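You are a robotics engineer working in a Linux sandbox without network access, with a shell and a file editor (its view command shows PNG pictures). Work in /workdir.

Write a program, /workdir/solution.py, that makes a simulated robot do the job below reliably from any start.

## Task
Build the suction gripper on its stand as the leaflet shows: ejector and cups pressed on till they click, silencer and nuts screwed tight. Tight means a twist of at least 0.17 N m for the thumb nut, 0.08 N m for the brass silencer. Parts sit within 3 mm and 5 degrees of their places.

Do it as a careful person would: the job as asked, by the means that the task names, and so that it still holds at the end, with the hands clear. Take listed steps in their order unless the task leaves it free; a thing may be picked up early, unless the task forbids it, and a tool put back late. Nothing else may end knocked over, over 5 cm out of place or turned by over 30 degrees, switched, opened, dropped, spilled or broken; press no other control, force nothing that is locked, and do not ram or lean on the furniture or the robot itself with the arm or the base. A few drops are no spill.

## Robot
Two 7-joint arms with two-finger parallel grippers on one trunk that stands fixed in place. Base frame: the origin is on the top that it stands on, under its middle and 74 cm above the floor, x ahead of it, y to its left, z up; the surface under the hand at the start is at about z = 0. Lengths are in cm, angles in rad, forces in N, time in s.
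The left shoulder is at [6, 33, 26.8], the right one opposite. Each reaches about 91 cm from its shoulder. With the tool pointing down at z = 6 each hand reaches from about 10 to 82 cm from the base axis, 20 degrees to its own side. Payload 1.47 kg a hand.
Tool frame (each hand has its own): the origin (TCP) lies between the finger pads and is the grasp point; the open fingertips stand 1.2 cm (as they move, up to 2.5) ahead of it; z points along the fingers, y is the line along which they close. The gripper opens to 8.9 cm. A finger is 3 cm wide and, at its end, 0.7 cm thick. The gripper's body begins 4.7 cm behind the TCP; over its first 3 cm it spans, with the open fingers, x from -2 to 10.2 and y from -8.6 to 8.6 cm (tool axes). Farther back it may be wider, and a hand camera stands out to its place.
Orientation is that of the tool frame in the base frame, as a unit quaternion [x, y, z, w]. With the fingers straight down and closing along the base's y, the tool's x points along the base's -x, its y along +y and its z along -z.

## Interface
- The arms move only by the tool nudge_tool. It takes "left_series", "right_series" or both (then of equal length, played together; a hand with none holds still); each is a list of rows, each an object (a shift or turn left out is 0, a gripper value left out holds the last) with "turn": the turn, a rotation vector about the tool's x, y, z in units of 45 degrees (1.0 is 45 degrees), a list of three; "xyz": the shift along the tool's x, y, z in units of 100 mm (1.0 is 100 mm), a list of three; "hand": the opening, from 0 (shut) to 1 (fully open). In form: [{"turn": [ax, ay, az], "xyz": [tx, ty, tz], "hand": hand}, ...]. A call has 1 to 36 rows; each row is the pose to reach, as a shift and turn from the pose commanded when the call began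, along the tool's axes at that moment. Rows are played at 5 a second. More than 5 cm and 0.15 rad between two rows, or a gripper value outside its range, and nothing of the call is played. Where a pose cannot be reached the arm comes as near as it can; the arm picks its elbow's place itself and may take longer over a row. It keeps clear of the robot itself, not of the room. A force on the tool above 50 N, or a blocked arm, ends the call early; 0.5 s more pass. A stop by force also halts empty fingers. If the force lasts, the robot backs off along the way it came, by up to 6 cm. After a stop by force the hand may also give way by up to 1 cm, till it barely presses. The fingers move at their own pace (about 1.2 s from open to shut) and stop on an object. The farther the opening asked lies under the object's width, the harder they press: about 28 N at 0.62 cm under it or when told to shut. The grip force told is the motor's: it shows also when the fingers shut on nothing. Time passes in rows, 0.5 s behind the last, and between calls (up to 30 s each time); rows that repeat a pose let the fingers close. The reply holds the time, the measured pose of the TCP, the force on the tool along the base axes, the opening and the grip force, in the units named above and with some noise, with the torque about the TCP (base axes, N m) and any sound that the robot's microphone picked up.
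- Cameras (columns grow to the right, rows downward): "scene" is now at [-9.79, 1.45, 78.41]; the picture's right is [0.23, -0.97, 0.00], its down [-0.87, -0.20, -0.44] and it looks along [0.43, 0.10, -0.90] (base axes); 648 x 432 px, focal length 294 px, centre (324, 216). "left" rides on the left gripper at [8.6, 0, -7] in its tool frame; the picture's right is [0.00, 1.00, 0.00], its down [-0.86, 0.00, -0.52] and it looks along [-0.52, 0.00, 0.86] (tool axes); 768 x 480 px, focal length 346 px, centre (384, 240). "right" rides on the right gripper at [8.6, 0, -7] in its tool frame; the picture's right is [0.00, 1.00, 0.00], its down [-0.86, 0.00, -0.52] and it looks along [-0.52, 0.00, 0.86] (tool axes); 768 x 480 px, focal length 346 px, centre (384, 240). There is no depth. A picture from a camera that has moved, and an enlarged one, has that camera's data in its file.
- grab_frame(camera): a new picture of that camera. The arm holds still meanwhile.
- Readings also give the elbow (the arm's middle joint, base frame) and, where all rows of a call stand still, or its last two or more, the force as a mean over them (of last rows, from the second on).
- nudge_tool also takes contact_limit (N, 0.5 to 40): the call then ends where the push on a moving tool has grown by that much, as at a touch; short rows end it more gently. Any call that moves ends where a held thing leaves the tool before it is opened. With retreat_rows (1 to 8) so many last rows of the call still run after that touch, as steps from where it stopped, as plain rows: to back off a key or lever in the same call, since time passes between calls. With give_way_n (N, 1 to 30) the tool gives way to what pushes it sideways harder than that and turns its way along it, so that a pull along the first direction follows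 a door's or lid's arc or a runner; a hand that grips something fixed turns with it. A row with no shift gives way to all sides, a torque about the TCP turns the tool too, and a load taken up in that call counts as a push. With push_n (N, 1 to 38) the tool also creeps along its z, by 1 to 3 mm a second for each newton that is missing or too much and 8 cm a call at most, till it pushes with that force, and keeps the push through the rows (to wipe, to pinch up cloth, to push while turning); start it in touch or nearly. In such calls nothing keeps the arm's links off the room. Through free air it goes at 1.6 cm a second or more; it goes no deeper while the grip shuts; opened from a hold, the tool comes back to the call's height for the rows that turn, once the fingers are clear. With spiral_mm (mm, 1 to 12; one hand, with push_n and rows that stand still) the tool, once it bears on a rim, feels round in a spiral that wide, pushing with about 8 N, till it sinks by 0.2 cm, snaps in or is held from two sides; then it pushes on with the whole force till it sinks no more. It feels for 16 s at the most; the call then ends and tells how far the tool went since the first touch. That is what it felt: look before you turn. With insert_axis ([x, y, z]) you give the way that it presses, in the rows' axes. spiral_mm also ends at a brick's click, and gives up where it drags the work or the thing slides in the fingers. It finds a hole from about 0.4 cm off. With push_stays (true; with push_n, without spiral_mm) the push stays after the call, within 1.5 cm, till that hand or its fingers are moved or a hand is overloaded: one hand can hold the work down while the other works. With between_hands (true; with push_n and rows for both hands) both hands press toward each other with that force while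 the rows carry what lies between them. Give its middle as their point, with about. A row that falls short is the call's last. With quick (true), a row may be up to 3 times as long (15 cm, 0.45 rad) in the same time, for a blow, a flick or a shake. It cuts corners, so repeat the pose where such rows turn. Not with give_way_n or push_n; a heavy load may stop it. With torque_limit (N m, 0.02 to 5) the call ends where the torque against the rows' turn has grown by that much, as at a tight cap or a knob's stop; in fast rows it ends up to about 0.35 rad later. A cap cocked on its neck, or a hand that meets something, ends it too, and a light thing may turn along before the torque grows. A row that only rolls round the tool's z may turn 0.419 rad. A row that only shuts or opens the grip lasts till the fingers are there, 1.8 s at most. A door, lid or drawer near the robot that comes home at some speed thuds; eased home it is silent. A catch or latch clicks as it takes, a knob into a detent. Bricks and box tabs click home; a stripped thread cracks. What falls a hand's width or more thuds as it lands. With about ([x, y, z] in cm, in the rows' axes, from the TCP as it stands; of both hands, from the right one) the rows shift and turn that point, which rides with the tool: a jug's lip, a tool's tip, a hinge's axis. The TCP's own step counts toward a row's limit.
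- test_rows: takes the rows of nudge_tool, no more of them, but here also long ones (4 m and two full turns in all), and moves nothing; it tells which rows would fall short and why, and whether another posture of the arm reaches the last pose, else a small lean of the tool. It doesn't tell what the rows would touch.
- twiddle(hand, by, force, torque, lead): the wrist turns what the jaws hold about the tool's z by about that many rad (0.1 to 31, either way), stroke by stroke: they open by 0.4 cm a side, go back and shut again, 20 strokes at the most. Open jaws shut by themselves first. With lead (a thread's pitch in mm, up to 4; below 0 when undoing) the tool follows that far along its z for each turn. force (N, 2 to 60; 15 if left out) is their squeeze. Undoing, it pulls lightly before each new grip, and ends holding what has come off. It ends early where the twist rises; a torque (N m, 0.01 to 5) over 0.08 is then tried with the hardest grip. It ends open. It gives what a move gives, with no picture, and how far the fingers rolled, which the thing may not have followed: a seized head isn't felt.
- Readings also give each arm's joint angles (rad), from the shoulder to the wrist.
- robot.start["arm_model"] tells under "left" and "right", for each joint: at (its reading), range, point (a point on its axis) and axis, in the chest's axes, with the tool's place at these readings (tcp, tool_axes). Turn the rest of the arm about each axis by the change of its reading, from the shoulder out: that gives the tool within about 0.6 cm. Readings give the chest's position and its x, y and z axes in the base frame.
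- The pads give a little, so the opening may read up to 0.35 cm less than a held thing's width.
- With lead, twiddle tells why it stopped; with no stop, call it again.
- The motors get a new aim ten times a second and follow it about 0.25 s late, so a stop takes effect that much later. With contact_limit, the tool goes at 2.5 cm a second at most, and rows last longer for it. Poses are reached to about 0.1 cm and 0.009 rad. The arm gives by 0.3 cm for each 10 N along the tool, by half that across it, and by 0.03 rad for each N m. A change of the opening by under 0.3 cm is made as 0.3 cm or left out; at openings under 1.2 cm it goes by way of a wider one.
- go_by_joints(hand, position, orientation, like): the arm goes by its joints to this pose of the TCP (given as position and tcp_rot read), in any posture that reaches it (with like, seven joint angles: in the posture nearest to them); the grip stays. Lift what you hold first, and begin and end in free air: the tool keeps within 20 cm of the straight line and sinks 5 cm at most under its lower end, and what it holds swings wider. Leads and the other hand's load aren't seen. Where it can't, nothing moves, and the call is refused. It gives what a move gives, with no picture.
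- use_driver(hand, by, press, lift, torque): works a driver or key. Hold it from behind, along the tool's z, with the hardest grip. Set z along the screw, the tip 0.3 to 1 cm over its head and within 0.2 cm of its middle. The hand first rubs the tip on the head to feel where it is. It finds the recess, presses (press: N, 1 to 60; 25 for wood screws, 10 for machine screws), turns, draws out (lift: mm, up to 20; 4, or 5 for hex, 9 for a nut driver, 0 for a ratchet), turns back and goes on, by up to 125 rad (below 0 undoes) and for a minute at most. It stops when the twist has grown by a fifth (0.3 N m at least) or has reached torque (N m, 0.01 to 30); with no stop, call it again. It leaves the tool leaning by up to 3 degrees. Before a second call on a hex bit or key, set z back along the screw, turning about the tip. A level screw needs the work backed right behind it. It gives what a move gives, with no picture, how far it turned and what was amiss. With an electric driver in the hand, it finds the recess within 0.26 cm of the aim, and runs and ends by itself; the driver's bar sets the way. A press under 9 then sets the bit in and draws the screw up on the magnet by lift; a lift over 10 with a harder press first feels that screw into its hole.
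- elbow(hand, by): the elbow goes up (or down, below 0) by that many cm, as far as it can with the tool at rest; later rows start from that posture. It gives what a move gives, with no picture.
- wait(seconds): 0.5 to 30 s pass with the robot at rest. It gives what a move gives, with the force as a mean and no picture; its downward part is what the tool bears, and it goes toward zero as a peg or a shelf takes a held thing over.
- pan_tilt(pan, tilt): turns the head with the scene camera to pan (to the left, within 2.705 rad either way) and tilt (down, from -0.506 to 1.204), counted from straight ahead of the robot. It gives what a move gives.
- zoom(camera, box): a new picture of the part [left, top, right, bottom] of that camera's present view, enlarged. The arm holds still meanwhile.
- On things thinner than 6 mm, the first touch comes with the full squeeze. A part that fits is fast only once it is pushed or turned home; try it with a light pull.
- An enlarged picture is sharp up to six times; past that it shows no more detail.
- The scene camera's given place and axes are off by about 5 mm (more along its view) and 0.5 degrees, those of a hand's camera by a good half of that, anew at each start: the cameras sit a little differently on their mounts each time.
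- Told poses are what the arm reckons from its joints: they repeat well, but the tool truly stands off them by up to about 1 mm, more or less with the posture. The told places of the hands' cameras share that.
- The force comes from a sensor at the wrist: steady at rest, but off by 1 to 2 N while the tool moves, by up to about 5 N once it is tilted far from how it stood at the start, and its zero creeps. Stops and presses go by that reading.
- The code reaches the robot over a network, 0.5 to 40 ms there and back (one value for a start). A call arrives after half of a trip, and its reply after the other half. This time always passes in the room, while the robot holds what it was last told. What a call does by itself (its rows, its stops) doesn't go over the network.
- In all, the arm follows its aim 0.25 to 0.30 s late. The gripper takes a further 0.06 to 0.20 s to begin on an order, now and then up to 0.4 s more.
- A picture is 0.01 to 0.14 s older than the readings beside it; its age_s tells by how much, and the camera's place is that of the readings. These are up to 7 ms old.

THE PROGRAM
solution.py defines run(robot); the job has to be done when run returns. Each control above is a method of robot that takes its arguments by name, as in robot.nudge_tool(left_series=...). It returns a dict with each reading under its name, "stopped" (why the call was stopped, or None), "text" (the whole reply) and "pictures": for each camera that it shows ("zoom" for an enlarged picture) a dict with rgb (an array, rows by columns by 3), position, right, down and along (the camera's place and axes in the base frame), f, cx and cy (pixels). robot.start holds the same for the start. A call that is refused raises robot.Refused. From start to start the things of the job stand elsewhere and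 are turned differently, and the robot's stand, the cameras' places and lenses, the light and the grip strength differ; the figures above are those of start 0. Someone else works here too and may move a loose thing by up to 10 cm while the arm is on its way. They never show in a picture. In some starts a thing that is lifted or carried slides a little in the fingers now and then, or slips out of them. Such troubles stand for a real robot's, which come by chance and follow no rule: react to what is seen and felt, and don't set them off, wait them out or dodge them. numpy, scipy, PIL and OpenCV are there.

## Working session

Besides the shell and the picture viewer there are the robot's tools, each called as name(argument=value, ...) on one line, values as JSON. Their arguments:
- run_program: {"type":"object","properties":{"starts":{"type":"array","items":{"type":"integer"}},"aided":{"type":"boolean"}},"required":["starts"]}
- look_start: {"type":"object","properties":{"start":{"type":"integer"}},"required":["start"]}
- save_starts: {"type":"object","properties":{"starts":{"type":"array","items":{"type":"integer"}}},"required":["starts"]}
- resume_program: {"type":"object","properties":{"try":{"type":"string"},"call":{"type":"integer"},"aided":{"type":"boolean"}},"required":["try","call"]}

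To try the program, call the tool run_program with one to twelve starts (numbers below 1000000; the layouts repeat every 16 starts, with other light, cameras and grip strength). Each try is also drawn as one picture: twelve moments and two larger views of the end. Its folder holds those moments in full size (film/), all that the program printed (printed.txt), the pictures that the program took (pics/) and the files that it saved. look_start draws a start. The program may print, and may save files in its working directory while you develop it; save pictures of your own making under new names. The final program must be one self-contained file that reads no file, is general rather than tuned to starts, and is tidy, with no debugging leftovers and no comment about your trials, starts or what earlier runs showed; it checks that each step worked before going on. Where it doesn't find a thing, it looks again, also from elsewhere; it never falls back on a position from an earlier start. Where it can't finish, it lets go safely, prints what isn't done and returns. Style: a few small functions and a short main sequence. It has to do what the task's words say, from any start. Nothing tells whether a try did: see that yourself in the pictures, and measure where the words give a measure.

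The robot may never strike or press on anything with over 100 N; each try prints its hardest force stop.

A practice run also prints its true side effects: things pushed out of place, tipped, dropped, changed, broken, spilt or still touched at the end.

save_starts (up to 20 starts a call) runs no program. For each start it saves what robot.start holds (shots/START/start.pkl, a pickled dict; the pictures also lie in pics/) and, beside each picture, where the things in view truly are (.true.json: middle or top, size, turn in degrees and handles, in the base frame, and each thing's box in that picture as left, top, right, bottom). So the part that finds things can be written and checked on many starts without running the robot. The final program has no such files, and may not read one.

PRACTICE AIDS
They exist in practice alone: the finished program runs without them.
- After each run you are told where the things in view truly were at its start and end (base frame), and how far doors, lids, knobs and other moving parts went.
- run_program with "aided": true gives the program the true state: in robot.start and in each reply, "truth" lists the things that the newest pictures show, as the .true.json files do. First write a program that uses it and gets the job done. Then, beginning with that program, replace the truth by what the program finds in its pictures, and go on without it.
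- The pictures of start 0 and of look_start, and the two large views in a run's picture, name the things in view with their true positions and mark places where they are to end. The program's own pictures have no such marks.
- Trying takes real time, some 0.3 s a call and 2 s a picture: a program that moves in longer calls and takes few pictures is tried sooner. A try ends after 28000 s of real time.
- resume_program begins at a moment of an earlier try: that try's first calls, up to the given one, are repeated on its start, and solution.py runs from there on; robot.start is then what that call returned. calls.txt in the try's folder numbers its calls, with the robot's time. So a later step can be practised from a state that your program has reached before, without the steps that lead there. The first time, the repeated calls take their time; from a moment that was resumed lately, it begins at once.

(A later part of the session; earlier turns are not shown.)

```bash
cd /workdir/dev; cat s5_*.py s6_*.py s7_*.py
```

```text
# ---------------------------------------------------------------- the gripper and the arm as geometry

OPEN, PAD = 8.9, 1.6
DOWN = turn(Y, 180)


def fingertip(gap):
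    """How far the fingertips stand ahead of the TCP; they swing on 5.5 cm links."""
    return np.sqrt(5.5 ** 2 - (gap / 2 - 0.9) ** 2) - 3.0


def gripper_boxes(gap):
    """Boxes (low corner, high corner) round the gripper, in the tool's frame."""
    g, tip = gap / 2, fingertip(gap)
    finger = [((-PAD, g, tip - 4.2), (PAD, g + 0.7, tip)),
              ((-0.95, g, tip - 4.2), (0.95, g + 1.35, tip - 0.85)),
              ((-1.5, min(g, 1.2), -5), (1.5, g + 2.3, tip - 3.95)),
              ((-0.9, g, -5), (0.9, g + 3.4, tip - 5)),
              ((-0.9, 3, -9), (0.9, g + 5.2 - 0.1 * gap, tip - 5.9))]
    mirrored = [((a[0], -b[1], a[2]), (b[0], -a[1], b[2])) for a, b in finger]
    body = [((-2.5, -5.2, -8), (2.5, 5.2, -4.6)), ((-3.8, -5.2, -18), (3.8, 5.2, -8)),
            ((-5.6, -1.7, -12.5), (0, 1.7, -7.9)), ((0, -1.4, -13), (10.6, 1.4, -8)), ((6.8, -1.4, -10), (10.6, 1.4, -6.2))]
    return np.array(finger + mirrored + body)


def box_distance(boxes, points):
    """The least distance of the points from the boxes; below 0 inside."""
    out = np.abs(points[:, None] - boxes.mean(1)) - (boxes[:, 1] - boxes[:, 0]) / 2
    return (np.linalg.norm(np.maximum(out, 0), axis=2) + np.minimum(out.max(2), 0)).min(initial=np.inf)


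def box_points(boxes, n=2):
    shares = np.array(list(product(np.linspace(0, 1, n), repeat=3)))
    return (boxes[:, :1] + shares * (boxes[:, 1:] - boxes[:, :1])).reshape(-1, 3)


def finger_shape(gap, margin=0.12):
    """The fingers as a camera sees them, a little enlarged."""
    return Shape([(rect(*(b - a)[:2] / 2, *(a + b)[:2] / 2), [(margin, a[2]), (margin, b[2] + margin)], DARK)
                  for a, b in gripper_boxes(gap)[[0, 1, 2, 5, 6, 7]]], 5)


class Linkage:
    """Joint angles to tool pose and back, for one arm."""

    def __init__(self, start, name):
        model, chest = start["arm_model"][name], np.array(start["chest position"])
        self.at, self.limits = np.array(model["at"]), np.array(model["range"])
        self.points, self.axes = np.array(model["point"]) + chest, unit(np.array(model["axis"]))
        self.tool = pose(model["tcp"] + chest, Rotation.from_quat(start[name + "_tcp_rot"]).as_matrix())

    def forward(self, q):
        """The tool's pose, and a point and the direction of each joint's axis."""
        T, points, axes = np.eye(4), [], []
        for point, axis, R in zip(self.points, self.axes, Rotation.from_rotvec(self.axes * (q - self.at)[:, None]).as_matrix()):
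            points.append(apply(T, point))
            axes.append(T[:3, :3] @ axis)
            T = T @ pose(point - R @ point, R)
        return T @ self.tool, np.array(points), np.array(axes)

    def solve(self, goal, q):
        """Joint angles near q that reach the goal well inside their limits, or None."""
        ease = np.array([1, 1, 0.25, 1, 1, 1, 1])
        for _ in range(40):
            T, points, axes = self.forward(q)
            miss = np.r_[(goal - T)[:3, 3] / 30, cv2.Rodrigues(goal[:3, :3] @ T[:3, :3].T)[0][:, 0]]
            if np.abs(miss).max() < 2e-3:
                return q if q[3] > 0.65 else None
            J = np.r_[np.cross(axes, T[:3, 3] - points).T / 30, axes.T]
            change = ease * (J.T @ np.linalg.solve(J * ease @ J.T + 1e-3 * np.eye(6), miss))
            q = np.clip(q + change / max(1, np.abs(change).max() / 0.5), self.limits[:, 0] + 0.15, self.limits[:, 1] - 0.15)
        return None

    def postures(self, goal):
        """Postures that reach the goal, the easiest first."""
        way = goal[:3, 3] - 22 * goal[:3, 2] - self.points[0]
        swing = np.arctan2(way[1], way[0]) * self.axes[0, 2]
        seeds = [np.array([swing, -0.2, 0, 2.0, roll, 1.3, spin]) for roll, spin in product((0, 1.2, -1.2), (0, 2.2, -2.2))]
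        found = []
        for q in (self.solve(goal, seed) for seed in seeds):
            if q is not None and all(np.abs(q - other).max() > 0.15 for other in found):
                found.append(q)
        return sorted(found, key=self.strain)

    def turned_out(self, goal, side):
        """A posture for the goal with the shoulder turned so that it is least in the other arm's way."""
        return self.solve(goal, self.postures(goal)[0] + side * self.axes[0, 2] * np.array([1.2, 0, -1.2, 0, 0, 0, 0]))

    def strain(self, q):
        room = np.minimum(q - self.limits[:, 0], self.limits[:, 1] - q)
        return 4 * np.maximum(0.55 - room, 0).sum() + abs(q[2]) + 0.3 * abs(q[4]) + 3 * max(0, 0.35 - abs(q[5]))

    def balls(self, q):
        """The tool's pose, and the middles of balls of 6.5 cm radius that cover the arm from shoulder to flange."""
        T, p, axes = self.forward(q)
        bend = p[4] + axes[4] * ((p[3] - p[4]) @ axes[4])
        chain = [p[1], p[2], p[3], (3 * bend + p[4]) / 4, p[4], apply(T, -25 * Z), apply(T, -18 * Z)]
        return T, np.concatenate([np.linspace(a, b, 4)[1:] for a, b in zip(chain, chain[1:])])

    def keep_out(self, q):
        """Middles and radii of balls round the trunk and this arm's shoulder, which the other gripper may not enter."""
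        _, p, axes = self.forward(q)
        rods = [(p[1] - 8.8 * axes[1], p[1] + 8.8 * axes[1], 6), (p[1] * (1, 1, 0), p[1], 7.8), (p[1], p[2], 8.5),
                ((-4.7, 0, 0), (-4.7, 0, 22), 5.3)]
        return np.concatenate([np.linspace((*a, radius), (*b, radius), 9) for a, b, radius in rods])


# ---------------------------------------------------------------- the robot

STILL = np.zeros((3, 6))


def table_white(picture):
    """The colour of the grey table in a camera's first picture."""
    rgb = picture["rgb"].astype(float)
    rows, columns = rgb.shape[:2]
    rgb = (rgb[:rows // 3] if picture["position"][0] > 0 else rgb[rows // 3:2 * rows // 3, columns // 4:-columns // 4]).reshape(-1, 3)
    level = rgb.mean(1)
    return np.median(rgb[level > 0.7 * np.percentile(level, 70)], axis=0)


class Camera:
    def __init__(self, robot, name):
        first = robot.start["pictures"][name]
        self.robot, self.name, self.white = robot, name, table_white(first)
        self.first, self.size = View(first, self.white), np.array(first["rgb"].shape[1::-1])
        self.told, self.mount = self.first.told, np.eye(4)      # the mount is the true camera in the told one's frame

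    def aim(self, pan):
        """Turns the head to the bench."""
        self.robot.pan_tilt(pan=pan, tilt=1.1)
        self.told = View(self.robot.grab_frame(camera=self.name)["pictures"][self.name], self.white).told

    def shoot(self, points):
        """An enlarged picture that holds the points (base frame)."""
        points = apply(inv(self.told @ self.mount), points)
        uv = np.clip(self.first.pixels(points[points[:, 2] > 1]), 0, self.size)
        half = self.size / 2 * np.clip((np.ptp(uv, axis=0) / self.size).max(), 1 / 6, 0.98)
        middle = np.clip((uv.min(0) + uv.max(0)) / 2, half, self.size - half)
        box = [int(v) for v in (*(middle - half), *(middle + half))]
        return View(self.robot.zoom(camera=self.name, box=box)["pictures"]["zoom"], self.white, self.mount)


class Hand:
    """One arm with its gripper and camera."""

    def __init__(self, robot, name):
        self.robot, self.name, self.reading = robot, name, robot.start
        self.side = 1 if name == "left" else -1
        self.linkage, self.camera = Linkage(robot.start, name), Camera(robot, name)
        self.lens = inv(self.T) @ self.camera.first.told
        self.home = pose((36, self.side * 46, 60)) @ turn(Z, -self.side * 90) @ DOWN
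        self.home_q = self.linkage.turned_out(self.home, self.side)
        self.keep_out = self.linkage.keep_out(self.home_q)
        self.part = self.hold = None        # the thing held and its pose in the tool's frame
        self.width = self.lay = None        # its width there, and a pose in which it can lie on the bench
        self.clicked = False

    def read(self, what):
        return np.array(self.reading[f"{self.name}_{what}"])

    @property
    def T(self):
        return pose(self.read("position"), Rotation.from_quat(self.read("tcp_rot")).as_matrix())

    @property
    def q(self):
        return self.read("joint angles")

    @property
    def gap(self):
        return float(self.read("finger_gap"))

    @property
    def boxes(self):
        """Boxes round the gripper and what it holds."""
        held = [apply(self.hold, self.part.kind.shape.corners)] if self.part else []
        return np.array([*gripper_boxes(self.gap), *[(corners.min(0), corners.max(0)) for corners in held]])

    @property
    def squash(self):
        """How the fingers flatten the held part, in its own frame."""
        kind, across = self.part.kind, self.hold[1, :3]
        loss = np.clip(self.width - self.gap - 0.05, 0, kind.give) / self.width
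        return pose(kind.shape.middle, np.eye(3) - loss * np.outer(across, across)) @ pose(-kind.shape.middle)

    @property
    def shut(self):
        return self.gap < 0.3

    def call(self, control, **arguments):
        was_shut = self.shut
        try:
            self.reading = getattr(self.robot, control)(**arguments)
        except self.robot.Refused as refusal:
            raise Refused(f"the {self.name} arm refused a move ({refusal})")
        self.clicked |= any(sound in str(self.reading.get("heard")) for sound in ("snap", "click"))
        part = self.part
        if part:
            part.T = self.T @ self.hold
            if self.shut and not was_shut or "left the tool" in str(self.reading["stopped"]):
                self.part, part.T = None, pose(-part.middle[2] * Z) @ part.T
                self.grip(0)
                self.part = part if part.kind.give else None        # a soft part may be wedged above the pads
                raise Lost(f"the {part.kind.name} slipped out of the fingers")
        return self.reading

    def play(self, steps, gap=None, **options):
        grip = {} if gap is None else {"hand": float(np.clip(gap / OPEN, 0, 1))}
        rows = [{"xyz": list(s[:3] / 10), "turn": list(s[3:] / (np.pi / 4)), **grip} for s in steps]
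        return self.call("nudge_tool", **{self.name + "_series": rows}, **options)

    def move(self, goal, pace=2.5, gap=None, **options):
        """A straight move, pace cm a row; tells why it was stopped, if it was."""
        way = between(self.T, goal)
        rows = int(min(33, max(np.linalg.norm(way[:3]) / pace, np.linalg.norm(way[3:]) / 0.1))) + 1
        shares = [*np.linspace(0, 1, rows + 1)[1:], 1, 1]
        return self.play([way * share for share in shares], gap, **options)["stopped"]

    def reach(self, goal, **options):
        """A straight move that is repeated till the hand is within half a millimetre."""
        for _ in range(4):
            self.move(goal, **options)
            if np.linalg.norm((self.T - goal)[:3, 3]) < 0.05:
                break

    def go(self, T, q):
        """Swings the arm by its joints; tells whether the robot found a way."""
        try:
            self.call("go_by_joints", hand=self.name, position=list(T[:3, 3]), like=list(q),
                      orientation=list(Rotation.from_matrix(T[:3, :3]).as_quat()))
        except Refused:
            return False
        if np.linalg.norm((self.T - T)[:3, 3]) > 1:
            raise Trouble(f"the {self.name} arm was stopped on its way")
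        return True

    def grip(self, gap):
        self.play(STILL, gap)

    def look(self, points):
        self.camera.told = self.T @ self.lens
        view = self.camera.shoot(points)
        view.tool = view.told @ inv(self.lens)
        view.expect(finger_shape(self.gap), view.tool)
        return view



# ---------------------------------------------------------------- planning

BACK, HIGH = 7, 15.5        # how far before a grip the hand looks; the height above which it travels
HULL = box_points(gripper_boxes(6))
CHANCE = np.random.default_rng(0)
POST = Kind("post", Shape([(disc(sides=12), [(6.4, 0), (6.4, 0.9), (4.8, 0.9), (4.8, 10), (5.5, 15), (5.5, 33)], STEEL)], 0.8), STEEL, [])


class Bench:
    """What is known to stand on the bench, and the room that it leaves."""

    def __init__(self, robot):
        self.hands, self.head = [Hand(robot, name) for name in HANDS], Camera(robot, "scene")
        self.things = [Thing(POST, pose(at), False) for at in ((0, 0, 0), (6, 33, 0), (6, -33, 0))]
        self.stand = self.leaflet = None
        self.setbacks = 0       # failed attempts at the present step; they vary the choice of grips
        self.doubts = []        # places where a part was expected and not found

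    @property
    def ground(self):
        return [thing for thing in self.things if thing.kind.floors]

    @property
    def parts(self):
        return [thing for thing in self.things if thing.kind in PARTS]

    def loose(self, kind):
        return [thing for thing in self.things if thing.kind is kind and thing.loose]

    def other(self, hand):
        return self.hands[hand is self.hands[0]]

    def room(self, T, boxes, skip=None, more=()):
        """How far boxes in the frame T stay from the wall and from all things but one."""
        corners = apply(T, box_points(boxes))
        low, high = corners.min(0), corners.max(0)
        room = [min(3, self.leaflet.middle[0] + 2 - high[0]) if low[2] > 0.15 else -1]
        for thing in (*self.things, *more):
            if thing is not skip and np.linalg.norm(thing.middle - T[:3, 3]) < thing.kind.shape.radius + 22:
                cloud = thing.cloud
                cloud = cloud[((cloud > low - (3, 3, 0.15)) & (cloud < high + 3)).all(1)]
                distance = box_distance(boxes, apply(inv(T), cloud))
                room.append(distance - (np.clip(0.75 * distance, 0, 0.8) if thing.kind in (LEAFLET, POST) else 0))
        return min(room)

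    def arm_clear(self, hand, q):
        """Whether the arm keeps off the wall, the bench, the leaflet, the stand and the parked arm."""
        T, balls = hand.linkage.balls(q)
        near, out = np.r_[self.leaflet.cloud, self.stand.cloud[::20] + 6 * Z], self.other(hand).keep_out
        return ((np.abs(balls[:, :2]) < (self.leaflet.middle[0] - 4, 58)).all() and balls[:, 2].min() > 11 and cdist(balls, near).min() > 7
                and (cdist(balls, out[:, :3]) > out[:, 3] + 4.4).all() and (cdist(apply(T, HULL), out[:, :3]) > out[:, 3]).all())

    def way_clear(self, hand, start, end):
        """Whether the arm can swing from one posture to the other."""
        other = self.other(hand)
        fingers = apply(other.T, box_points(other.boxes, 4))
        for q in np.linspace(start, end, 14)[1:-1]:
            T = hand.linkage.forward(q)[0]
            if min(self.room(T, hand.boxes, hand.part), box_distance(hand.boxes, apply(inv(T), fingers))) < 1.2:
                return False
            if not self.arm_clear(hand, q):
                return False
        return True

    def postures(self, hand, T, work=None):
        """Postures at T from which the arm can go straight on to the pose of work."""
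        found = [q for q in hand.linkage.postures(T if work is None else work) if hand.linkage.strain(q) < 3]
        found = [hand.linkage.solve(T, q) for q in found if self.arm_clear(hand, q)]
        return [q for q in found if q is not None and self.arm_clear(hand, q)]

    def routes(self, hand, goal, work=None):
        """Free ways to the goal, as lists of poses with their postures: direct, over the top or by way of a stop."""
        postures = [hand.home_q] if goal is hand.home else self.postures(hand, goal, work)
        for via, lift, q in product((None, (32, 15 * hand.side, 40), (25, 35 * hand.side, 30)), (0, 10), postures[:4]):
            ends = [(hand.T, hand.q), (goal, q)]
            stops = [(pose(lift * Z) @ T, near) for T, near in ends if lift and T[2, 3] < 40]
            stops = [(T, hand.linkage.solve(T, near)) for T, near in stops]
            if via:
                stops.insert(int(lift and hand.T[2, 3] < 40), (pose(via) @ DOWN, hand.linkage.postures(pose(via) @ DOWN)[0]))
            legs = [ends[0], *stops, ends[1]]
            if all(b[1] is not None and self.way_clear(hand, a[1], b[1]) for a, b in zip(legs, legs[1:])):
                yield legs[1:]


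def aloft(T, boxes):
    """The pose, raised if need be till the boxes are above all that stands on the bench."""
    return pose(max(0, HIGH - apply(T, box_points(boxes))[:, 2].min()) * Z) @ T


def backed(T, distance=BACK):
    return T @ pose(-distance * Z)


@dataclass
class Grip:
    tool: np.ndarray        # the tool's pose in the part's frame
    width: float
    cost: float
    spare: float = 1.6      # how much wider the fingers stand as they come

    def boxes(self, wide=True):
        return np.concatenate([gripper_boxes(self.width + extra) for extra in {0, wide * self.spare}])


def grips(sites, angles=(0,), slides=(0,), depths=(0.4,)):
    """Grips at the sites, by the angle of approach, the place on the pads and how far the tips pass the site."""
    for rank, (point, axes, width) in enumerate(sites):
        for axis, sign, angle in product(axes, (1, -1), angles):
            z = turn(axis, angle)[:3, :3] @ (-Z if abs(axis[2]) < 0.5 else Y)
            frame = pose(point, np.c_[np.cross(sign * axis, z), sign * axis, z])
            for slide, depth in product(slides, depths):
                cost = 0.1 * rank + 0.6 * abs(slide) + 2 * (max(depths) - depth)
                yield Grip(frame @ pose((slide, 0, depth - fingertip(width))), width, cost)


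def any_grips(sites):
    return grips(sites, range(0, 360, 15), (0, 0.7, -0.7, 1.25, -1.25), (0.55, 0.4, 0.25))


def workable(bench, part, candidates, hands, wanted=lambda hand, grip: True):
    """The hands and grips by which the part can be picked up: those with most room first, then the plainest."""
    ranked = []
    for grip in candidates:
        T = part.T @ grip.tool
        lean = degrees_between(T[:3, 2], -Z)
        if lean < 70 and abs(T[2, 1]) < 0.3:
            for rank, hand in enumerate(hands):
                facing = unit((T[:3, 3] - hand.linkage.points[0])[:2]) @ T[:2, 0]
                cost = grip.cost + lean / 25 + max(T[2, 0] * -1.5, 0) + 0.7 * rank + 0.15 * facing
                ranked.append((cost + bench.setbacks * CHANCE.random(), hand, grip))
    ranked.sort(key=lambda entry: entry[0])
    for spare, margin, limit in ((1.6, 0.6, 1), (1.0, 0.25, 3), (0.8, 0.08, np.inf)):
        for cost, hand, grip in ranked:
            grip, T = replace(grip, spare=spare), part.T @ grip.tool
            way = [T, backed(T, BACK / 2), backed(T), aloft(backed(T), grip.boxes())]
            if cost < ranked[0][0] + limit and all(bench.room(W, grip.boxes(), part) > margin for W in way):
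                own = box_distance(gripper_boxes(grip.width + 0.3), apply(inv(grip.tool), part.kind.shape.cloud))
                if own > 0.03 and bench.postures(hand, way[-1], T) and wanted(hand, grip):
                    yield hand, grip


def apart(giving, taking, margin=0.3):
    """Whether two grips on one part leave each other room to come, open and go."""
    for moving, still in ((giving, taking), (taking, giving)):
        points = apply(inv(moving.tool) @ still.tool, box_points(still.boxes(False), 5))
        if any(box_distance(moving.boxes(), points + back * Z) < margin for back in (0, 1.5, 4)):
            return False
    return True


def meetings(bench, giver, giving, taking):
    """Poses in mid-air at which a part can pass from the giver's grip to the other hand's."""
    across = unit(giving.tool[:3, 2] - taking.tool[:3, 2])
    along = unit(giving.tool[:3, 2] + taking.tool[:3, 2] + 0.01 * giving.tool[:3, 0])
    along = unit(along - across * (along @ across))
    level = pose(axes=np.c_[-giver.side * Y, -Z, giver.side * X] @ np.c_[across, along, np.cross(across, along)].T)
    for swing, tip, roll in product((0, 25, -25), (0, 20, -20), (0, -30, 30, -60, 60, -90, 90, 180)):
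        T = pose((min(34, bench.leaflet.middle[0] - 24), 0, 30)) @ turn(Z, swing) @ turn(X, tip) @ turn(Y, roll) @ level
        stops = [(hand, grip, backed(T @ grip.tool, BACK + 3), T @ grip.tool)
                 for hand, grip in ((giver, giving), (bench.other(giver), taking))]
        if all(min(bench.room(W, grip.boxes()) for W in way) > 2.5 and bench.postures(hand, *way) for hand, grip, *way in stops):
            yield T


def landings(bench, hand, hold, seat, width):
    """The turns about its own axis with which the hand can bring a part so held onto its seat."""
    def tool(angle):
        return bench.stand.T @ seat.T @ turn(Z, angle) @ inv(hold)

    for angle in sorted(seat.kind.turns, key=lambda a: unit((tool(a)[:3, 3] - hand.linkage.points[0])[:2]) @ tool(a)[:2, 0]):
        T = tool(angle)
        if bench.room(T, gripper_boxes(width + 1.2), hand.part or seat.part) > 0.3 and bench.postures(hand, pose(9 * Z) @ T, T):
            yield angle


def can_land(bench, hand, grip, seat):
    return next(landings(bench, hand, inv(grip.tool), seat, grip.width), None) is not None


def passing(bench, part, hands, seat):
    """A plan to turn the part upright by passing it on: the giver, both grips and where they meet."""
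    takings = list(grips(part.kind.top_grips[:3]))
    takings = takings[::3] if len(takings) > 6 else takings
    takings = {hand: [taking for taking in takings if can_land(bench, bench.other(hand), taking, seat)] for hand in hands}
    for giver, giving in workable(bench, part, any_grips(part.kind.low_grips), hands):
        for taking in takings[giver]:
            T = next(meetings(bench, giver, giving, taking), None) if apart(giving, taking) else None
            if T is not None:
                return giver, giving, taking, T
    return None


def plan_to_mount(bench, part, seat):
    """A hand and a grip that lead to the seat, directly or by passing the part on; None if there is none."""
    hands = sorted(bench.hands, key=lambda hand: abs(hand.T[1, 3]) / 4 - hand.side * part.middle[1])
    if part.T[2, 2] < 0.9:
        return passing(bench, part, hands, seat)
    candidates = grips(part.kind.top_grips[:3], slides=(0, 0.6, -0.6))
    return next(workable(bench, part, candidates, hands, lambda hand, grip: can_land(bench, hand, grip, seat)), None)


def plan_to_move(bench, part):
    hands, kind = sorted(bench.hands, key=lambda hand: -hand.side * part.middle[1]), part.kind
    return next(workable(bench, part, any_grips([*kind.top_grips, *kind.odd_grips, *kind.low_grips]), hands), None)


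def free_places(bench, hand, T):
    """Poses like T in which the held part could be set down with room all round, the roomiest first."""
    part = hand.part
    clouds = np.concatenate([thing.cloud[::5, :2] for thing in bench.things if thing is not part])
    spots = np.array([(x, y) for x in range(15, 48, 3) for y in range(-39, 40, 3) if np.hypot(x - 6, abs(y) - 33) > 25])
    room = np.minimum(cdist(spots, clouds).min(1), part.kind.shape.radius + 7) + 0.3 * bench.setbacks * CHANCE.random(len(spots))
    room -= 0.04 * cdist(spots, [(33, 0), part.middle[:2]]).sum(1)
    rest = pose((0, 0, -apply(T, part.kind.shape.corners)[:, 2].min())) @ T
    rest = pose(-apply(rest, part.kind.shape.middle) * (1, 1, 0)) @ rest
    for spot, yaw in product(spots[np.argsort(-room)[:30]], (0, 45, -45, 90, -90, 180)):
        yield pose((*spot, 0)) @ turn(Z, yaw) @ rest
```

```bash
cd /workdir/dev; cat s8_*.py s9_*.py
```

```text
# ---------------------------------------------------------------- moving and looking about

def travel(bench, hand, goal, work=None):
    """Swings the arm to a pose in free air, in a posture from which it can go on to the pose of work."""
    for _ in range(2):
        for legs in bench.routes(hand, goal, work):
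            if hand.go(*legs[0]):
                if all(hand.go(*leg) for leg in legs[1:]):
                    return
                break
    raise Trouble(f"the {hand.name} arm has no free way")


def rise(hand):
    """Draws the hand back along its fingers and lifts it to the height for travel."""
    if aloft(hand.T, hand.boxes)[2, 3] > hand.T[2, 3] + 0.5:
        if hand.T[2, 2] > -0.995:
            hand.move(backed(hand.T), pace=1.5)
        hand.move(aloft(hand.T, hand.boxes), pace=1.5)


def park(bench, hand):
    if np.linalg.norm((hand.T - hand.home)[:3, 3]) > 2:
        rise(hand)
        travel(bench, hand, hand.home)


def come_to(bench, hand, T, work, gap=None):
    """Brings the hand down to T from above, with the other hand out of the way."""
    park(bench, bench.other(hand))
    rise(hand)
    travel(bench, hand, aloft(T, hand.boxes), work)
    if hand.move(T, gap=gap, contact_limit=8) or np.linalg.norm((hand.T - T)[:3, 3]) > 0.5:
        raise Trouble(f"the {hand.name} hand did not get down")


def ball(middle, radius):
    return middle + radius * np.r_[np.eye(3), -np.eye(3)]


def with_screens(view, things):
    for thing in things:
        view.expect(thing.kind.shape, thing.T)
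    return view


def overview(bench, front=3, back=60, side=54):
    """Pictures of the whole bench, with the arms out of the way."""
    for hand in bench.hands:
        park(bench, hand)
    views = [bench.head.shoot([(x, y + shift, 0) for x in (front, back) for y in (-22, 22)]) for shift in (30 - side, 0, side - 30)]
    return views + [hand.look([(x, hand.side * y, 0) for x in (front, back) for y in (0, side)]) for hand in bench.hands]


def views_of_stand(bench, hand, margin=0):
    """Pictures of the stand from all round."""
    views = []
    for yaw, back, height in ((90, 1, 21), (180, -1, 25), (-90, 1, 21), (0, 4, 31)):
        T = pose(bench.stand.T[:3, 3] + (height + margin / 2) * Z) @ turn(Z, yaw) @ DOWN @ pose(back * X)
        if bench.room(T, gripper_boxes(OPEN)) > 2 and bench.postures(hand, T):
            come_to(bench, hand, T, T, OPEN)
            views.append(hand.look(np.r_[bench.stand.cloud, ball(bench.stand.T[:3, 3], 7 + margin)[[0, 1, 3, 4]]]))
    return views


def calibrate(camera, views, stand, spread, enough):
    """Fits the stand's pose (six numbers) and the camera's seat (six more) to the pictures, till enough edges are met."""
    spread, vague, fits = np.array(spread), [0, 1] if camera.name in HANDS else [9, 10], []
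    for shift in sorted(product(range(-3, 4), repeat=2), key=np.linalg.norm):
        start = np.zeros(12)
        start[vague] = shift * spread[vague]

        def place(x):
            return [inv(view.told @ step((start + x)[6:])) @ stand.T @ step(start + x) for view in views]

        x, share, _ = adjust(STAND.shape, views, place, spread, (1.5, 1, 0.6, 0.4, 0.25, 0.15, 0.1, 0.1))
        fits.append((share, start + x))
        if share > enough:
            break
    share, x = max(fits, key=lambda fit: fit[0])
    if share < enough / 2:
        raise Trouble(f"the {camera.name} camera does not see the stand")
    stand.T, camera.mount[:] = stand.T @ step(x), step(x[6:])


def find_large(bench, kind, view):
    zone = np.array([(1, -50, 0), (62 + kind.cue_z, 55, 20)])
    for score, thing in find(kind, [with_screens(view, bench.things)], [], zone, 25 if kind is LEAFLET else 6):
        if score > kind.sure and thing.middle[0] < 80 and abs(thing.middle[1]) < 50:
            bench.things.append(thing)
            return thing
    raise Trouble(f"the {kind.name} is not to be seen")


def find_parts(bench, views, zone, tries, doubt):
    """Adds the parts that are still missing, as far as the pictures show them; tells whether all are known."""
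    for view in views:
        with_screens(view, bench.things)
    for kind in PARTS:
        missing = kind.count - sum(thing.kind is kind for thing in bench.parts)
        found = find(kind, views, bench.ground, np.array(zone), tries + missing, bench.parts) if missing else []
        found = [(score, sum(np.linalg.norm(part.middle - place) < 2 for place in bench.doubts), part) for score, part in found]
        found = [(score - 2 * doubts, part) for score, doubts, part in found if score - doubt * doubts > kind.sure]
        for _, part in sorted(found, key=lambda pair: -pair[0])[:missing]:
            bench.things.append(part)
            for view in views:
                view.expect(kind.shape, part.T)
    return len(bench.parts) == sum(kind.count for kind in PARTS)


def survey(bench, far=None, near=None):
    """Finds the holder and all loose parts anew: from afar, if need be from round the stand, and last in the outskirts."""
    far = far or overview(bench)
    bench.things = [thing for thing in bench.things if not thing.loose]
    holder = find_large(bench, HOLDER, bench.head.shoot(ball(30 * X, 60)))
    holder.T = refine(HOLDER.shape, holder.T, far[:3], (1, 1, 0.01, 0.002, 0.002, 0.1), (1.2, 0.7, 0.4, 0.3))[0]
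    if find_parts(bench, far, [(1, -52, 0), (63, 58, 5)], 3, 2):
        return
    near = near or views_of_stand(bench, bench.hands[int(bench.stand.middle[1] > 10)], 6)
    if not find_parts(bench, near, [(1, -52, 0), (63, 58, 9)], 12, 2):
        top = bench.stand.T[:3, 3] + np.array([(-36, -65, 0), (38, 65, 9)])
        find_parts(bench, overview(bench, -4, 72, 62), np.clip(top, (-4, -62, 0), (72, 62, 9)), 20, 0)


def get_to_know(bench):
    """Finds everything on the bench, and how the three cameras really sit."""
    bench.things = [thing for thing in bench.things if thing.kind is POST]
    for hand in sorted(bench.hands, key=lambda hand: -hand.side * hand.T[1, 3]):
        hand.go(hand.home, hand.home_q)
    bench.head.aim(0.04 * bench.setbacks * (-1) ** bench.setbacks)
    view = bench.head.shoot(ball(30 * X, 60))
    bench.leaflet, bench.stand = find_large(bench, LEAFLET, view), find_large(bench, STAND, view)
    far, near = overview(bench), []
    for hand in bench.hands:
        views = views_of_stand(bench, hand)
        calibrate(hand.camera, views, bench.stand, [1, 1, 0.003, 3e-4, 3e-4, 0.05] + [0.3] * 3 + [0.006] * 3, 0.45)
        near += views
    bench.stand.T = max((refine(STAND.shape, bench.stand.T @ key, near, (0.1, 0.1, 0.003, 3e-4, 3e-4, 0.01), (0.2, 0.15, 0.15))
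                         for key in (FLAT, turn(Z, 180))), key=lambda fit: fit[2])[0]
    calibrate(bench.head, far[:3], bench.stand, [1e-4] * 6 + [0.1, 0.1, 0.3, 0.01, 0.01, 0.003], 0.2)
    bench.leaflet.T = rate(LEAFLET, bench.leaflet.T, view.bare, [])[1]
    survey(bench, far, near)


# ---------------------------------------------------------------- picking up

SIDEWAYS = [np.r_[x, y, 0, 0, 0, 0] for x, y in product((0.2, -0.2), repeat=2)]
SLIDES = [np.r_[x, y, z, 0, pitch, 0] for x, z in product((0, 0.2, -0.2, 0.55, -0.55), (0, 0.35, 0.7))
          for y, pitch in ((0, 0), (0.15, 0), (-0.15, 0), (0, 0.17), (0, -0.17))][1:]
CLOSE, FINE = (0.5, 0.35, 0.2, 0.12, 0.08, 0.08), (0.25, 0.2, 0.15, 0.1, 0.08, 0.08)


def all_but(bench, thing):
    return [other for other in bench.things if other is not thing]


def look_at(bench, hand, part):
    """Finds the part anew from close by; tells whether it lies as it was thought to."""
    kind, middle = part.kind, part.middle
    view = with_screens(hand.look(ball(middle, kind.shape.radius + 2)), all_but(bench, part))
    found = find(kind, [view], bench.ground, middle + np.outer((-1, 1), np.full(3, kind.shape.radius + 1.5)), 4)
    score, T = max([rate(kind, part.T, view, bench.ground), *[(s, thing.T) for s, thing in found]], key=lambda pair: pair[0])
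    if score < kind.sure and refine(kind.shape, T, [view], np.full(6, 0.001), [0.12])[1] < 0.35:
        bench.doubts.append(middle)
        raise Lost(f"the {kind.name} is gone")
    T = min((T @ turn(Z, a) for a in kind.turns), key=lambda T: np.abs(T - part.T)[:3, :3].sum())
    change, part.T = between(part.T, T), T
    return np.linalg.norm(change[:3]) < 0.8 and np.linalg.norm(change[3:]) < 0.25


def close_on(hand, part, grip):
    """Moves in from the pose for looking, and shuts the fingers on the part."""
    T = part.T @ grip.tool
    hand.move(backed(T, 5), gap=grip.width + grip.spare)
    if hand.move(T, contact_limit=5) and np.linalg.norm((hand.T - T)[:3, 3]) > 0.25:
        hand.move(backed(T))
        raise Trouble(f"the fingers met something on the way to the {part.kind.name}")
    hand.grip(0)
    if not max(0.3, 0.7 * grip.width - part.kind.give) < hand.gap < grip.width + 0.4:
        hand.grip(grip.width + grip.spare)
        hand.move(backed(T))
        raise Trouble(f"the fingers missed the {part.kind.name}")
    hand.part, hand.hold, hand.width = part, inv(hand.T) @ part.T, grip.width


def check_hold(hand, view):
    """Measures how the part sits between the fingers; it is likelier to have slid along them than across."""
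    part = hand.part
    T, _, score = refine(part.kind.shape, view.tool @ hand.hold @ hand.squash, [view], (0.15, 0.15, 0.1, 0.03, 0.07, 0.03),
                         FINE, view.tool[:3, :3], SLIDES, costs=(2, 0, 0.7, 0, 1.5, 0))
    if score < 0.5:
        raise Trouble(f"the {part.kind.name} sits askew in the fingers")
    hand.hold = inv(view.tool) @ T @ inv(hand.squash)
    part.T = hand.T @ hand.hold


def let_go(hand):
    hand.part = None
    hand.grip(hand.width + 1.2)


def pick_up(bench, hand, part, grip):
    """Picks the part up, unless a close look shows that the grip has to be chosen anew."""
    come_to(bench, hand, backed(part.T @ grip.tool), part.T @ grip.tool, grip.width + 3)
    if look_at(bench, hand, part):
        hand.lay = part.T
        close_on(hand, part, grip)
        rise(hand)
    return hand.part is not None


def pass_on(bench, giver, giving, taking, T):
    """Hands the part to the other hand in mid-air."""
    taker, part = bench.other(giver), giver.part
    travel(bench, giver, T @ giving.tool)
    check_hold(giver, giver.look(ball(part.middle, part.kind.shape.radius + 1)))
    if not apart(replace(giving, tool=inv(giver.hold)), taking, 0.1):
        raise Trouble(f"the {part.kind.name} has slid too far to be passed on")
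    giver.move(T @ inv(giver.hold))
    travel(bench, taker, backed(T @ taking.tool, BACK + 3), T @ taking.tool)
    taker.move(backed(part.T @ taking.tool), gap=taking.width + taking.spare)
    view = taker.look(ball(part.middle, part.kind.shape.radius + 1))
    view.expect(finger_shape(giver.gap, 0.25), giver.T)
    seen = refine(part.kind.shape, part.T @ giver.squash, [view], (0.3, 0.3, 0.04, 0.02, 0.02, 0.02), CLOSE, view.camera[:3, :3])[0]
    part.T = seen @ inv(giver.squash)
    close_on(taker, part, taking)
    taker.lay = FLAT
    let_go(giver)
    giver.move(backed(giver.T, BACK + 3), pace=1.5)
    return taker


def set_down(bench, hand):
    """Puts the held part down the way up that it lay, where there is room round it."""
    park(bench, bench.other(hand))
    rise(hand)
    for place in free_places(bench, hand, hand.lay):
        tool = place @ inv(hand.hold)
        room = bench.room(pose(Z) @ tool, gripper_boxes(hand.width + 1.2), hand.part)
        if room > 1.5 and any(bench.routes(hand, aloft(tool, hand.boxes), tool)):
            come_to(bench, hand, pose(3 * Z) @ tool, tool)
            hand.move(pose(-Z) @ tool, pace=0.2, contact_limit=3)
            let_go(hand)
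            rise(hand)
            return
    raise Trouble("there is no free place on the bench")


def move_aside(bench, part):
    """Carries the part to a free place or, if it is hemmed in, its nearest neighbour that can be taken."""
    def distance(thing):
        return cdist(thing.cloud[::5], part.cloud[::5]).min()

    for thing in sorted((thing for thing in bench.parts if thing.loose and distance(thing) < 5), key=distance):
        plan = plan_to_move(bench, thing)
        if plan:
            return pick_up(bench, plan[0], thing, plan[1]) and set_down(bench, plan[0])
    bench.doubts.append(part.middle)
    raise Trouble(f"there is no room to pick up the {part.kind.name}")


def fetch(bench, seat):
    """Gets a part for the seat into a hand, held from above; gives that hand."""
    for _ in range(6):
        parts = sorted(bench.loose(seat.kind), key=lambda part: np.linalg.norm(part.middle - bench.stand.middle))
        if not parts:
            raise Lost(f"no {seat.kind.name} is to be seen")
        part = parts[bench.setbacks // 2 % len(parts)]
        plan = plan_to_mount(bench, part, seat)
        if not plan:
            move_aside(bench, part)
        elif pick_up(bench, plan[0], part, plan[1]):
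            return pass_on(bench, *plan) if plan[2:] else plan[0]
    raise Trouble(f"the {seat.kind.name} could not be picked up")


def clear_round_stand(bench, seats):
    """Moves away the parts that could not be reached any more once others are mounted."""
    for part in bench.parts:
        if np.linalg.norm(part.middle - bench.stand.middle) < 17:
            k, seat = next((k, seat) for k, seat in enumerate(seats) if seat.kind is part.kind)
            later = copy(bench)
            later.things = bench.things + [Thing(s.kind, bench.stand.T @ s.T, False) for s in seats[:k]]
            if not plan_to_mount(later, part, seat):
                move_aside(bench, part)


# ---------------------------------------------------------------- mounting

TRIES = 10
RAISED = [np.r_[0, 0, z, 0, 0, 0] for z in (0.5, 1)]


def seat_as_seen(bench, seat, view):
    """The seat's pose, from where the picture shows the thing that the part goes on."""
    host, T = (seat.guide.part, seat.guide.T) if seat.guide else (bench.stand, FLAT)
    view = with_screens(view, all_but(bench, host))
    seen, share, _ = refine(host.kind.shape, bench.stand.T @ T, [view], (0.3, 0.3, 0.03, 0.001, 0.001, 0.02), CLOSE, nudges=SIDEWAYS)
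    if share < 0.2:
        raise Trouble(f"the {host.kind.name} is not seen in its place")
    return seen @ inv(T) @ seat.T


def is_on(part, goal, above):
    """Whether the part stands straight at the goal or no more than so far above it."""
    off = (part.T - goal)[:3, 3]
    return np.linalg.norm(off[:2]) < 0.3 and -0.3 < off[2] < above and degrees_between(part.T[:3, 2], Z) < 5


def hover(bench, hand, seat):
    """Brings the held part over its seat; gives the pose that the part is to end in."""
    angle = next(landings(bench, hand, hand.hold, seat, hand.width), None)
    if angle is None:
        raise Trouble(f"the {seat.kind.name} cannot be brought to its seat")
    goal = bench.stand.T @ seat.T @ turn(Z, angle)
    come_to(bench, hand, pose((seat.kind.entry + 1.5) * Z) @ goal @ inv(hand.hold), goal @ inv(hand.hold))
    view = hand.look(np.r_[hand.part.cloud, ball(goal[:3, 3], 3.5)])
    check_hold(hand, view)
    return seat_as_seen(bench, seat, view) @ turn(Z, angle)


def lower(hand, goal, feel):
    """Lowers the held part till it touches; if it catches, or if asked to, feels for the way in."""
    part, tool = hand.part, goal @ inv(hand.hold)
    hand.reach(pose((part.kind.entry + 0.2) * Z) @ tool, pace=0.5)
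    touched = hand.move(pose(-0.6 * Z) @ tool, pace=0.12, contact_limit=4)
    if touched and (feel or (part.T - goal)[2, 3] > part.kind.proud):
        hand.play(STILL, push_n=8, spiral_mm=4, insert_axis=list(-hand.T[2, :3]))
        check_hold(hand, hand.look(ball(part.middle, part.kind.shape.radius + 1)))


def press(hand, force):
    """Pushes the held part down; tells whether it has clicked home or at least withstands a light pull."""
    up = hand.T[2, :3]
    hand.play(np.zeros((10, 6)), push_n=force, insert_axis=list(-up))
    for _ in range(14):
        borne = hand.read("force")[2]
        if hand.clicked or borne < -3:
            return True
        hand.play([np.r_[(0.08 + 0.025 * max(borne, 0)) * up, 0, 0, 0]] * 2)
    return False


def put_on(bench, hand, seat):
    """Sets the held part on its seat and, if it is a push fit, presses it home; gives the pose that it is to end in."""
    part, kind, goal = hand.part, seat.kind, bench.stand.T @ seat.T
    seat.part = part
    for again in (False, True):
        hand.clicked = False
        if again or not is_on(part, goal, kind.proud):
            goal = hover(bench, hand, seat)
            lower(hand, goal, feel=again)
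        if hand.clicked or is_on(part, goal, kind.proud):
            if not kind.push or press(hand, kind.push + 6 * again):
                return goal
    raise Trouble(f"the {kind.name} does not go onto its seat")


def screw(hand):
    """Turns the held part tight, with the hand set on its axis."""
    kind, height = hand.part.kind, next(grips(hand.part.kind.top_grips)).tool[2, 3]
    across = unit(hand.T[:3, 1] * (1, 1, 0))
    centred = pose(hand.part.T[:3, 3] + height * Z, np.c_[np.cross(Z, across), across, -Z])
    if np.linalg.norm(between(hand.T, centred) / (0.2, 0.2, 0.3, 0.04, 0.04, 1)) > 1:
        let_go(hand)
        hand.reach(centred, pace=0.5)
    hand.part = None
    for _ in range(5):
        stopped = hand.call("twiddle", hand=hand.name, by=31, torque=kind.twist, lead=1.0)["stopped"]
        if stopped or (centred - hand.T)[2, 3] > kind.proud + 0.3:
            break
    if "torque asked for" not in str(stopped):
        raise Trouble(f"the {kind.name} did not get tight")


def look_on_seat(bench, hand, seat, goal):
    """Measures how the part stands on its seat."""
    part = seat.part
    view = with_screens(hand.look(ball(goal[:3, 3], part.kind.shape.radius + 2.5)), all_but(bench, part))
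    part.T, _, score = refine(part.kind.shape, goal, [view], (0.15, 0.15, 0.3, 0.03, 0.03, 0.03), CLOSE, nudges=RAISED)
    if score < 1:
        seat.part = None
        raise Lost(f"the {part.kind.name} is not on its seat")


def grip_again(bench, seat):
    """Takes hold of the part that may have been left on its seat; gives the hand."""
    part = seat.part
    part.T = bench.stand.T @ seat.T
    for hand, grip in workable(bench, part, grips(part.kind.top_grips[:3]), bench.hands):
        come_to(bench, hand, backed(part.T @ grip.tool), part.T @ grip.tool, grip.width + 3)
        look_on_seat(bench, hand, seat, part.T)
        seat.part, hand.lay = None, FLAT
        close_on(hand, part, grip)
        return hand
    raise Trouble(f"there is no room to grip the {part.kind.name} on its seat")


def mount(bench, seat):
    """One step of the leaflet: fetches the part, sets it on, makes it fast and looks at the result."""
    hand = grip_again(bench, seat) if seat.part else fetch(bench, seat)
    part, goal = hand.part, put_on(bench, hand, seat)
    if part.kind.twist:
        screw(hand)
    else:
        let_go(hand)
    hand.move(backed(hand.T, 5), pace=1)
    look_on_seat(bench, hand, seat, goal)
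    if not is_on(part, goal, 0.3):
        raise Trouble(f"the {part.kind.name} does not sit in its place")
    part.T, part.loose = bench.stand.T @ seat.T, False


# ---------------------------------------------------------------- the job

def free_hands(bench, seats):
    for hand in bench.hands:
        if hand.part:
            for seat in seats:
                seat.part = None if seat.part is hand.part and not hand.shut else seat.part
            set_down(bench, hand)


def keep_trying(bench, seats, task, *arguments):
    """Does the task; after a setback it frees the hands, looks over the bench and starts on it again."""
    for bench.setbacks in range(TRIES):
        try:
            free_hands(bench, seats)
            if bench.setbacks and task is not get_to_know and not any(seat.part and seat.part.loose for seat in seats):
                survey(bench)
            return task(bench, *arguments)
        except (Trouble, ValueError, cv2.error) as trouble:
            print(f"Setback: {trouble}.")
    raise Trouble("too many setbacks")


def withdraw(bench):
    """Lowers whatever is still held till it touches, lets go and takes the hands away."""
    for hand in bench.hands:
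        with suppress(Trouble):
            if hand.part:
                hand.move(pose(-hand.part.cloud[:, 2].min() * Z) @ hand.T, pace=1, contact_limit=3)
                let_go(hand)
        with suppress(Trouble):
            if bench.stand:
                park(bench, hand)


def run(robot):
    bench, seats = Bench(robot), leaflet_steps()
    try:
        keep_trying(bench, seats, get_to_know)
        keep_trying(bench, seats, clear_round_stand, seats)
        for seat in seats:
            keep_trying(bench, seats, mount, seat)
    except Trouble as trouble:
        print(f"Stopped: {trouble}.")
        with suppress(Trouble):
            free_hands(bench, seats)
    withdraw(bench)
    left = [seat.kind.name for seat in seats if not seat.part or seat.part.loose]
    print("Not mounted: " + ", ".join(left) if left else "The suction gripper is built.")
```

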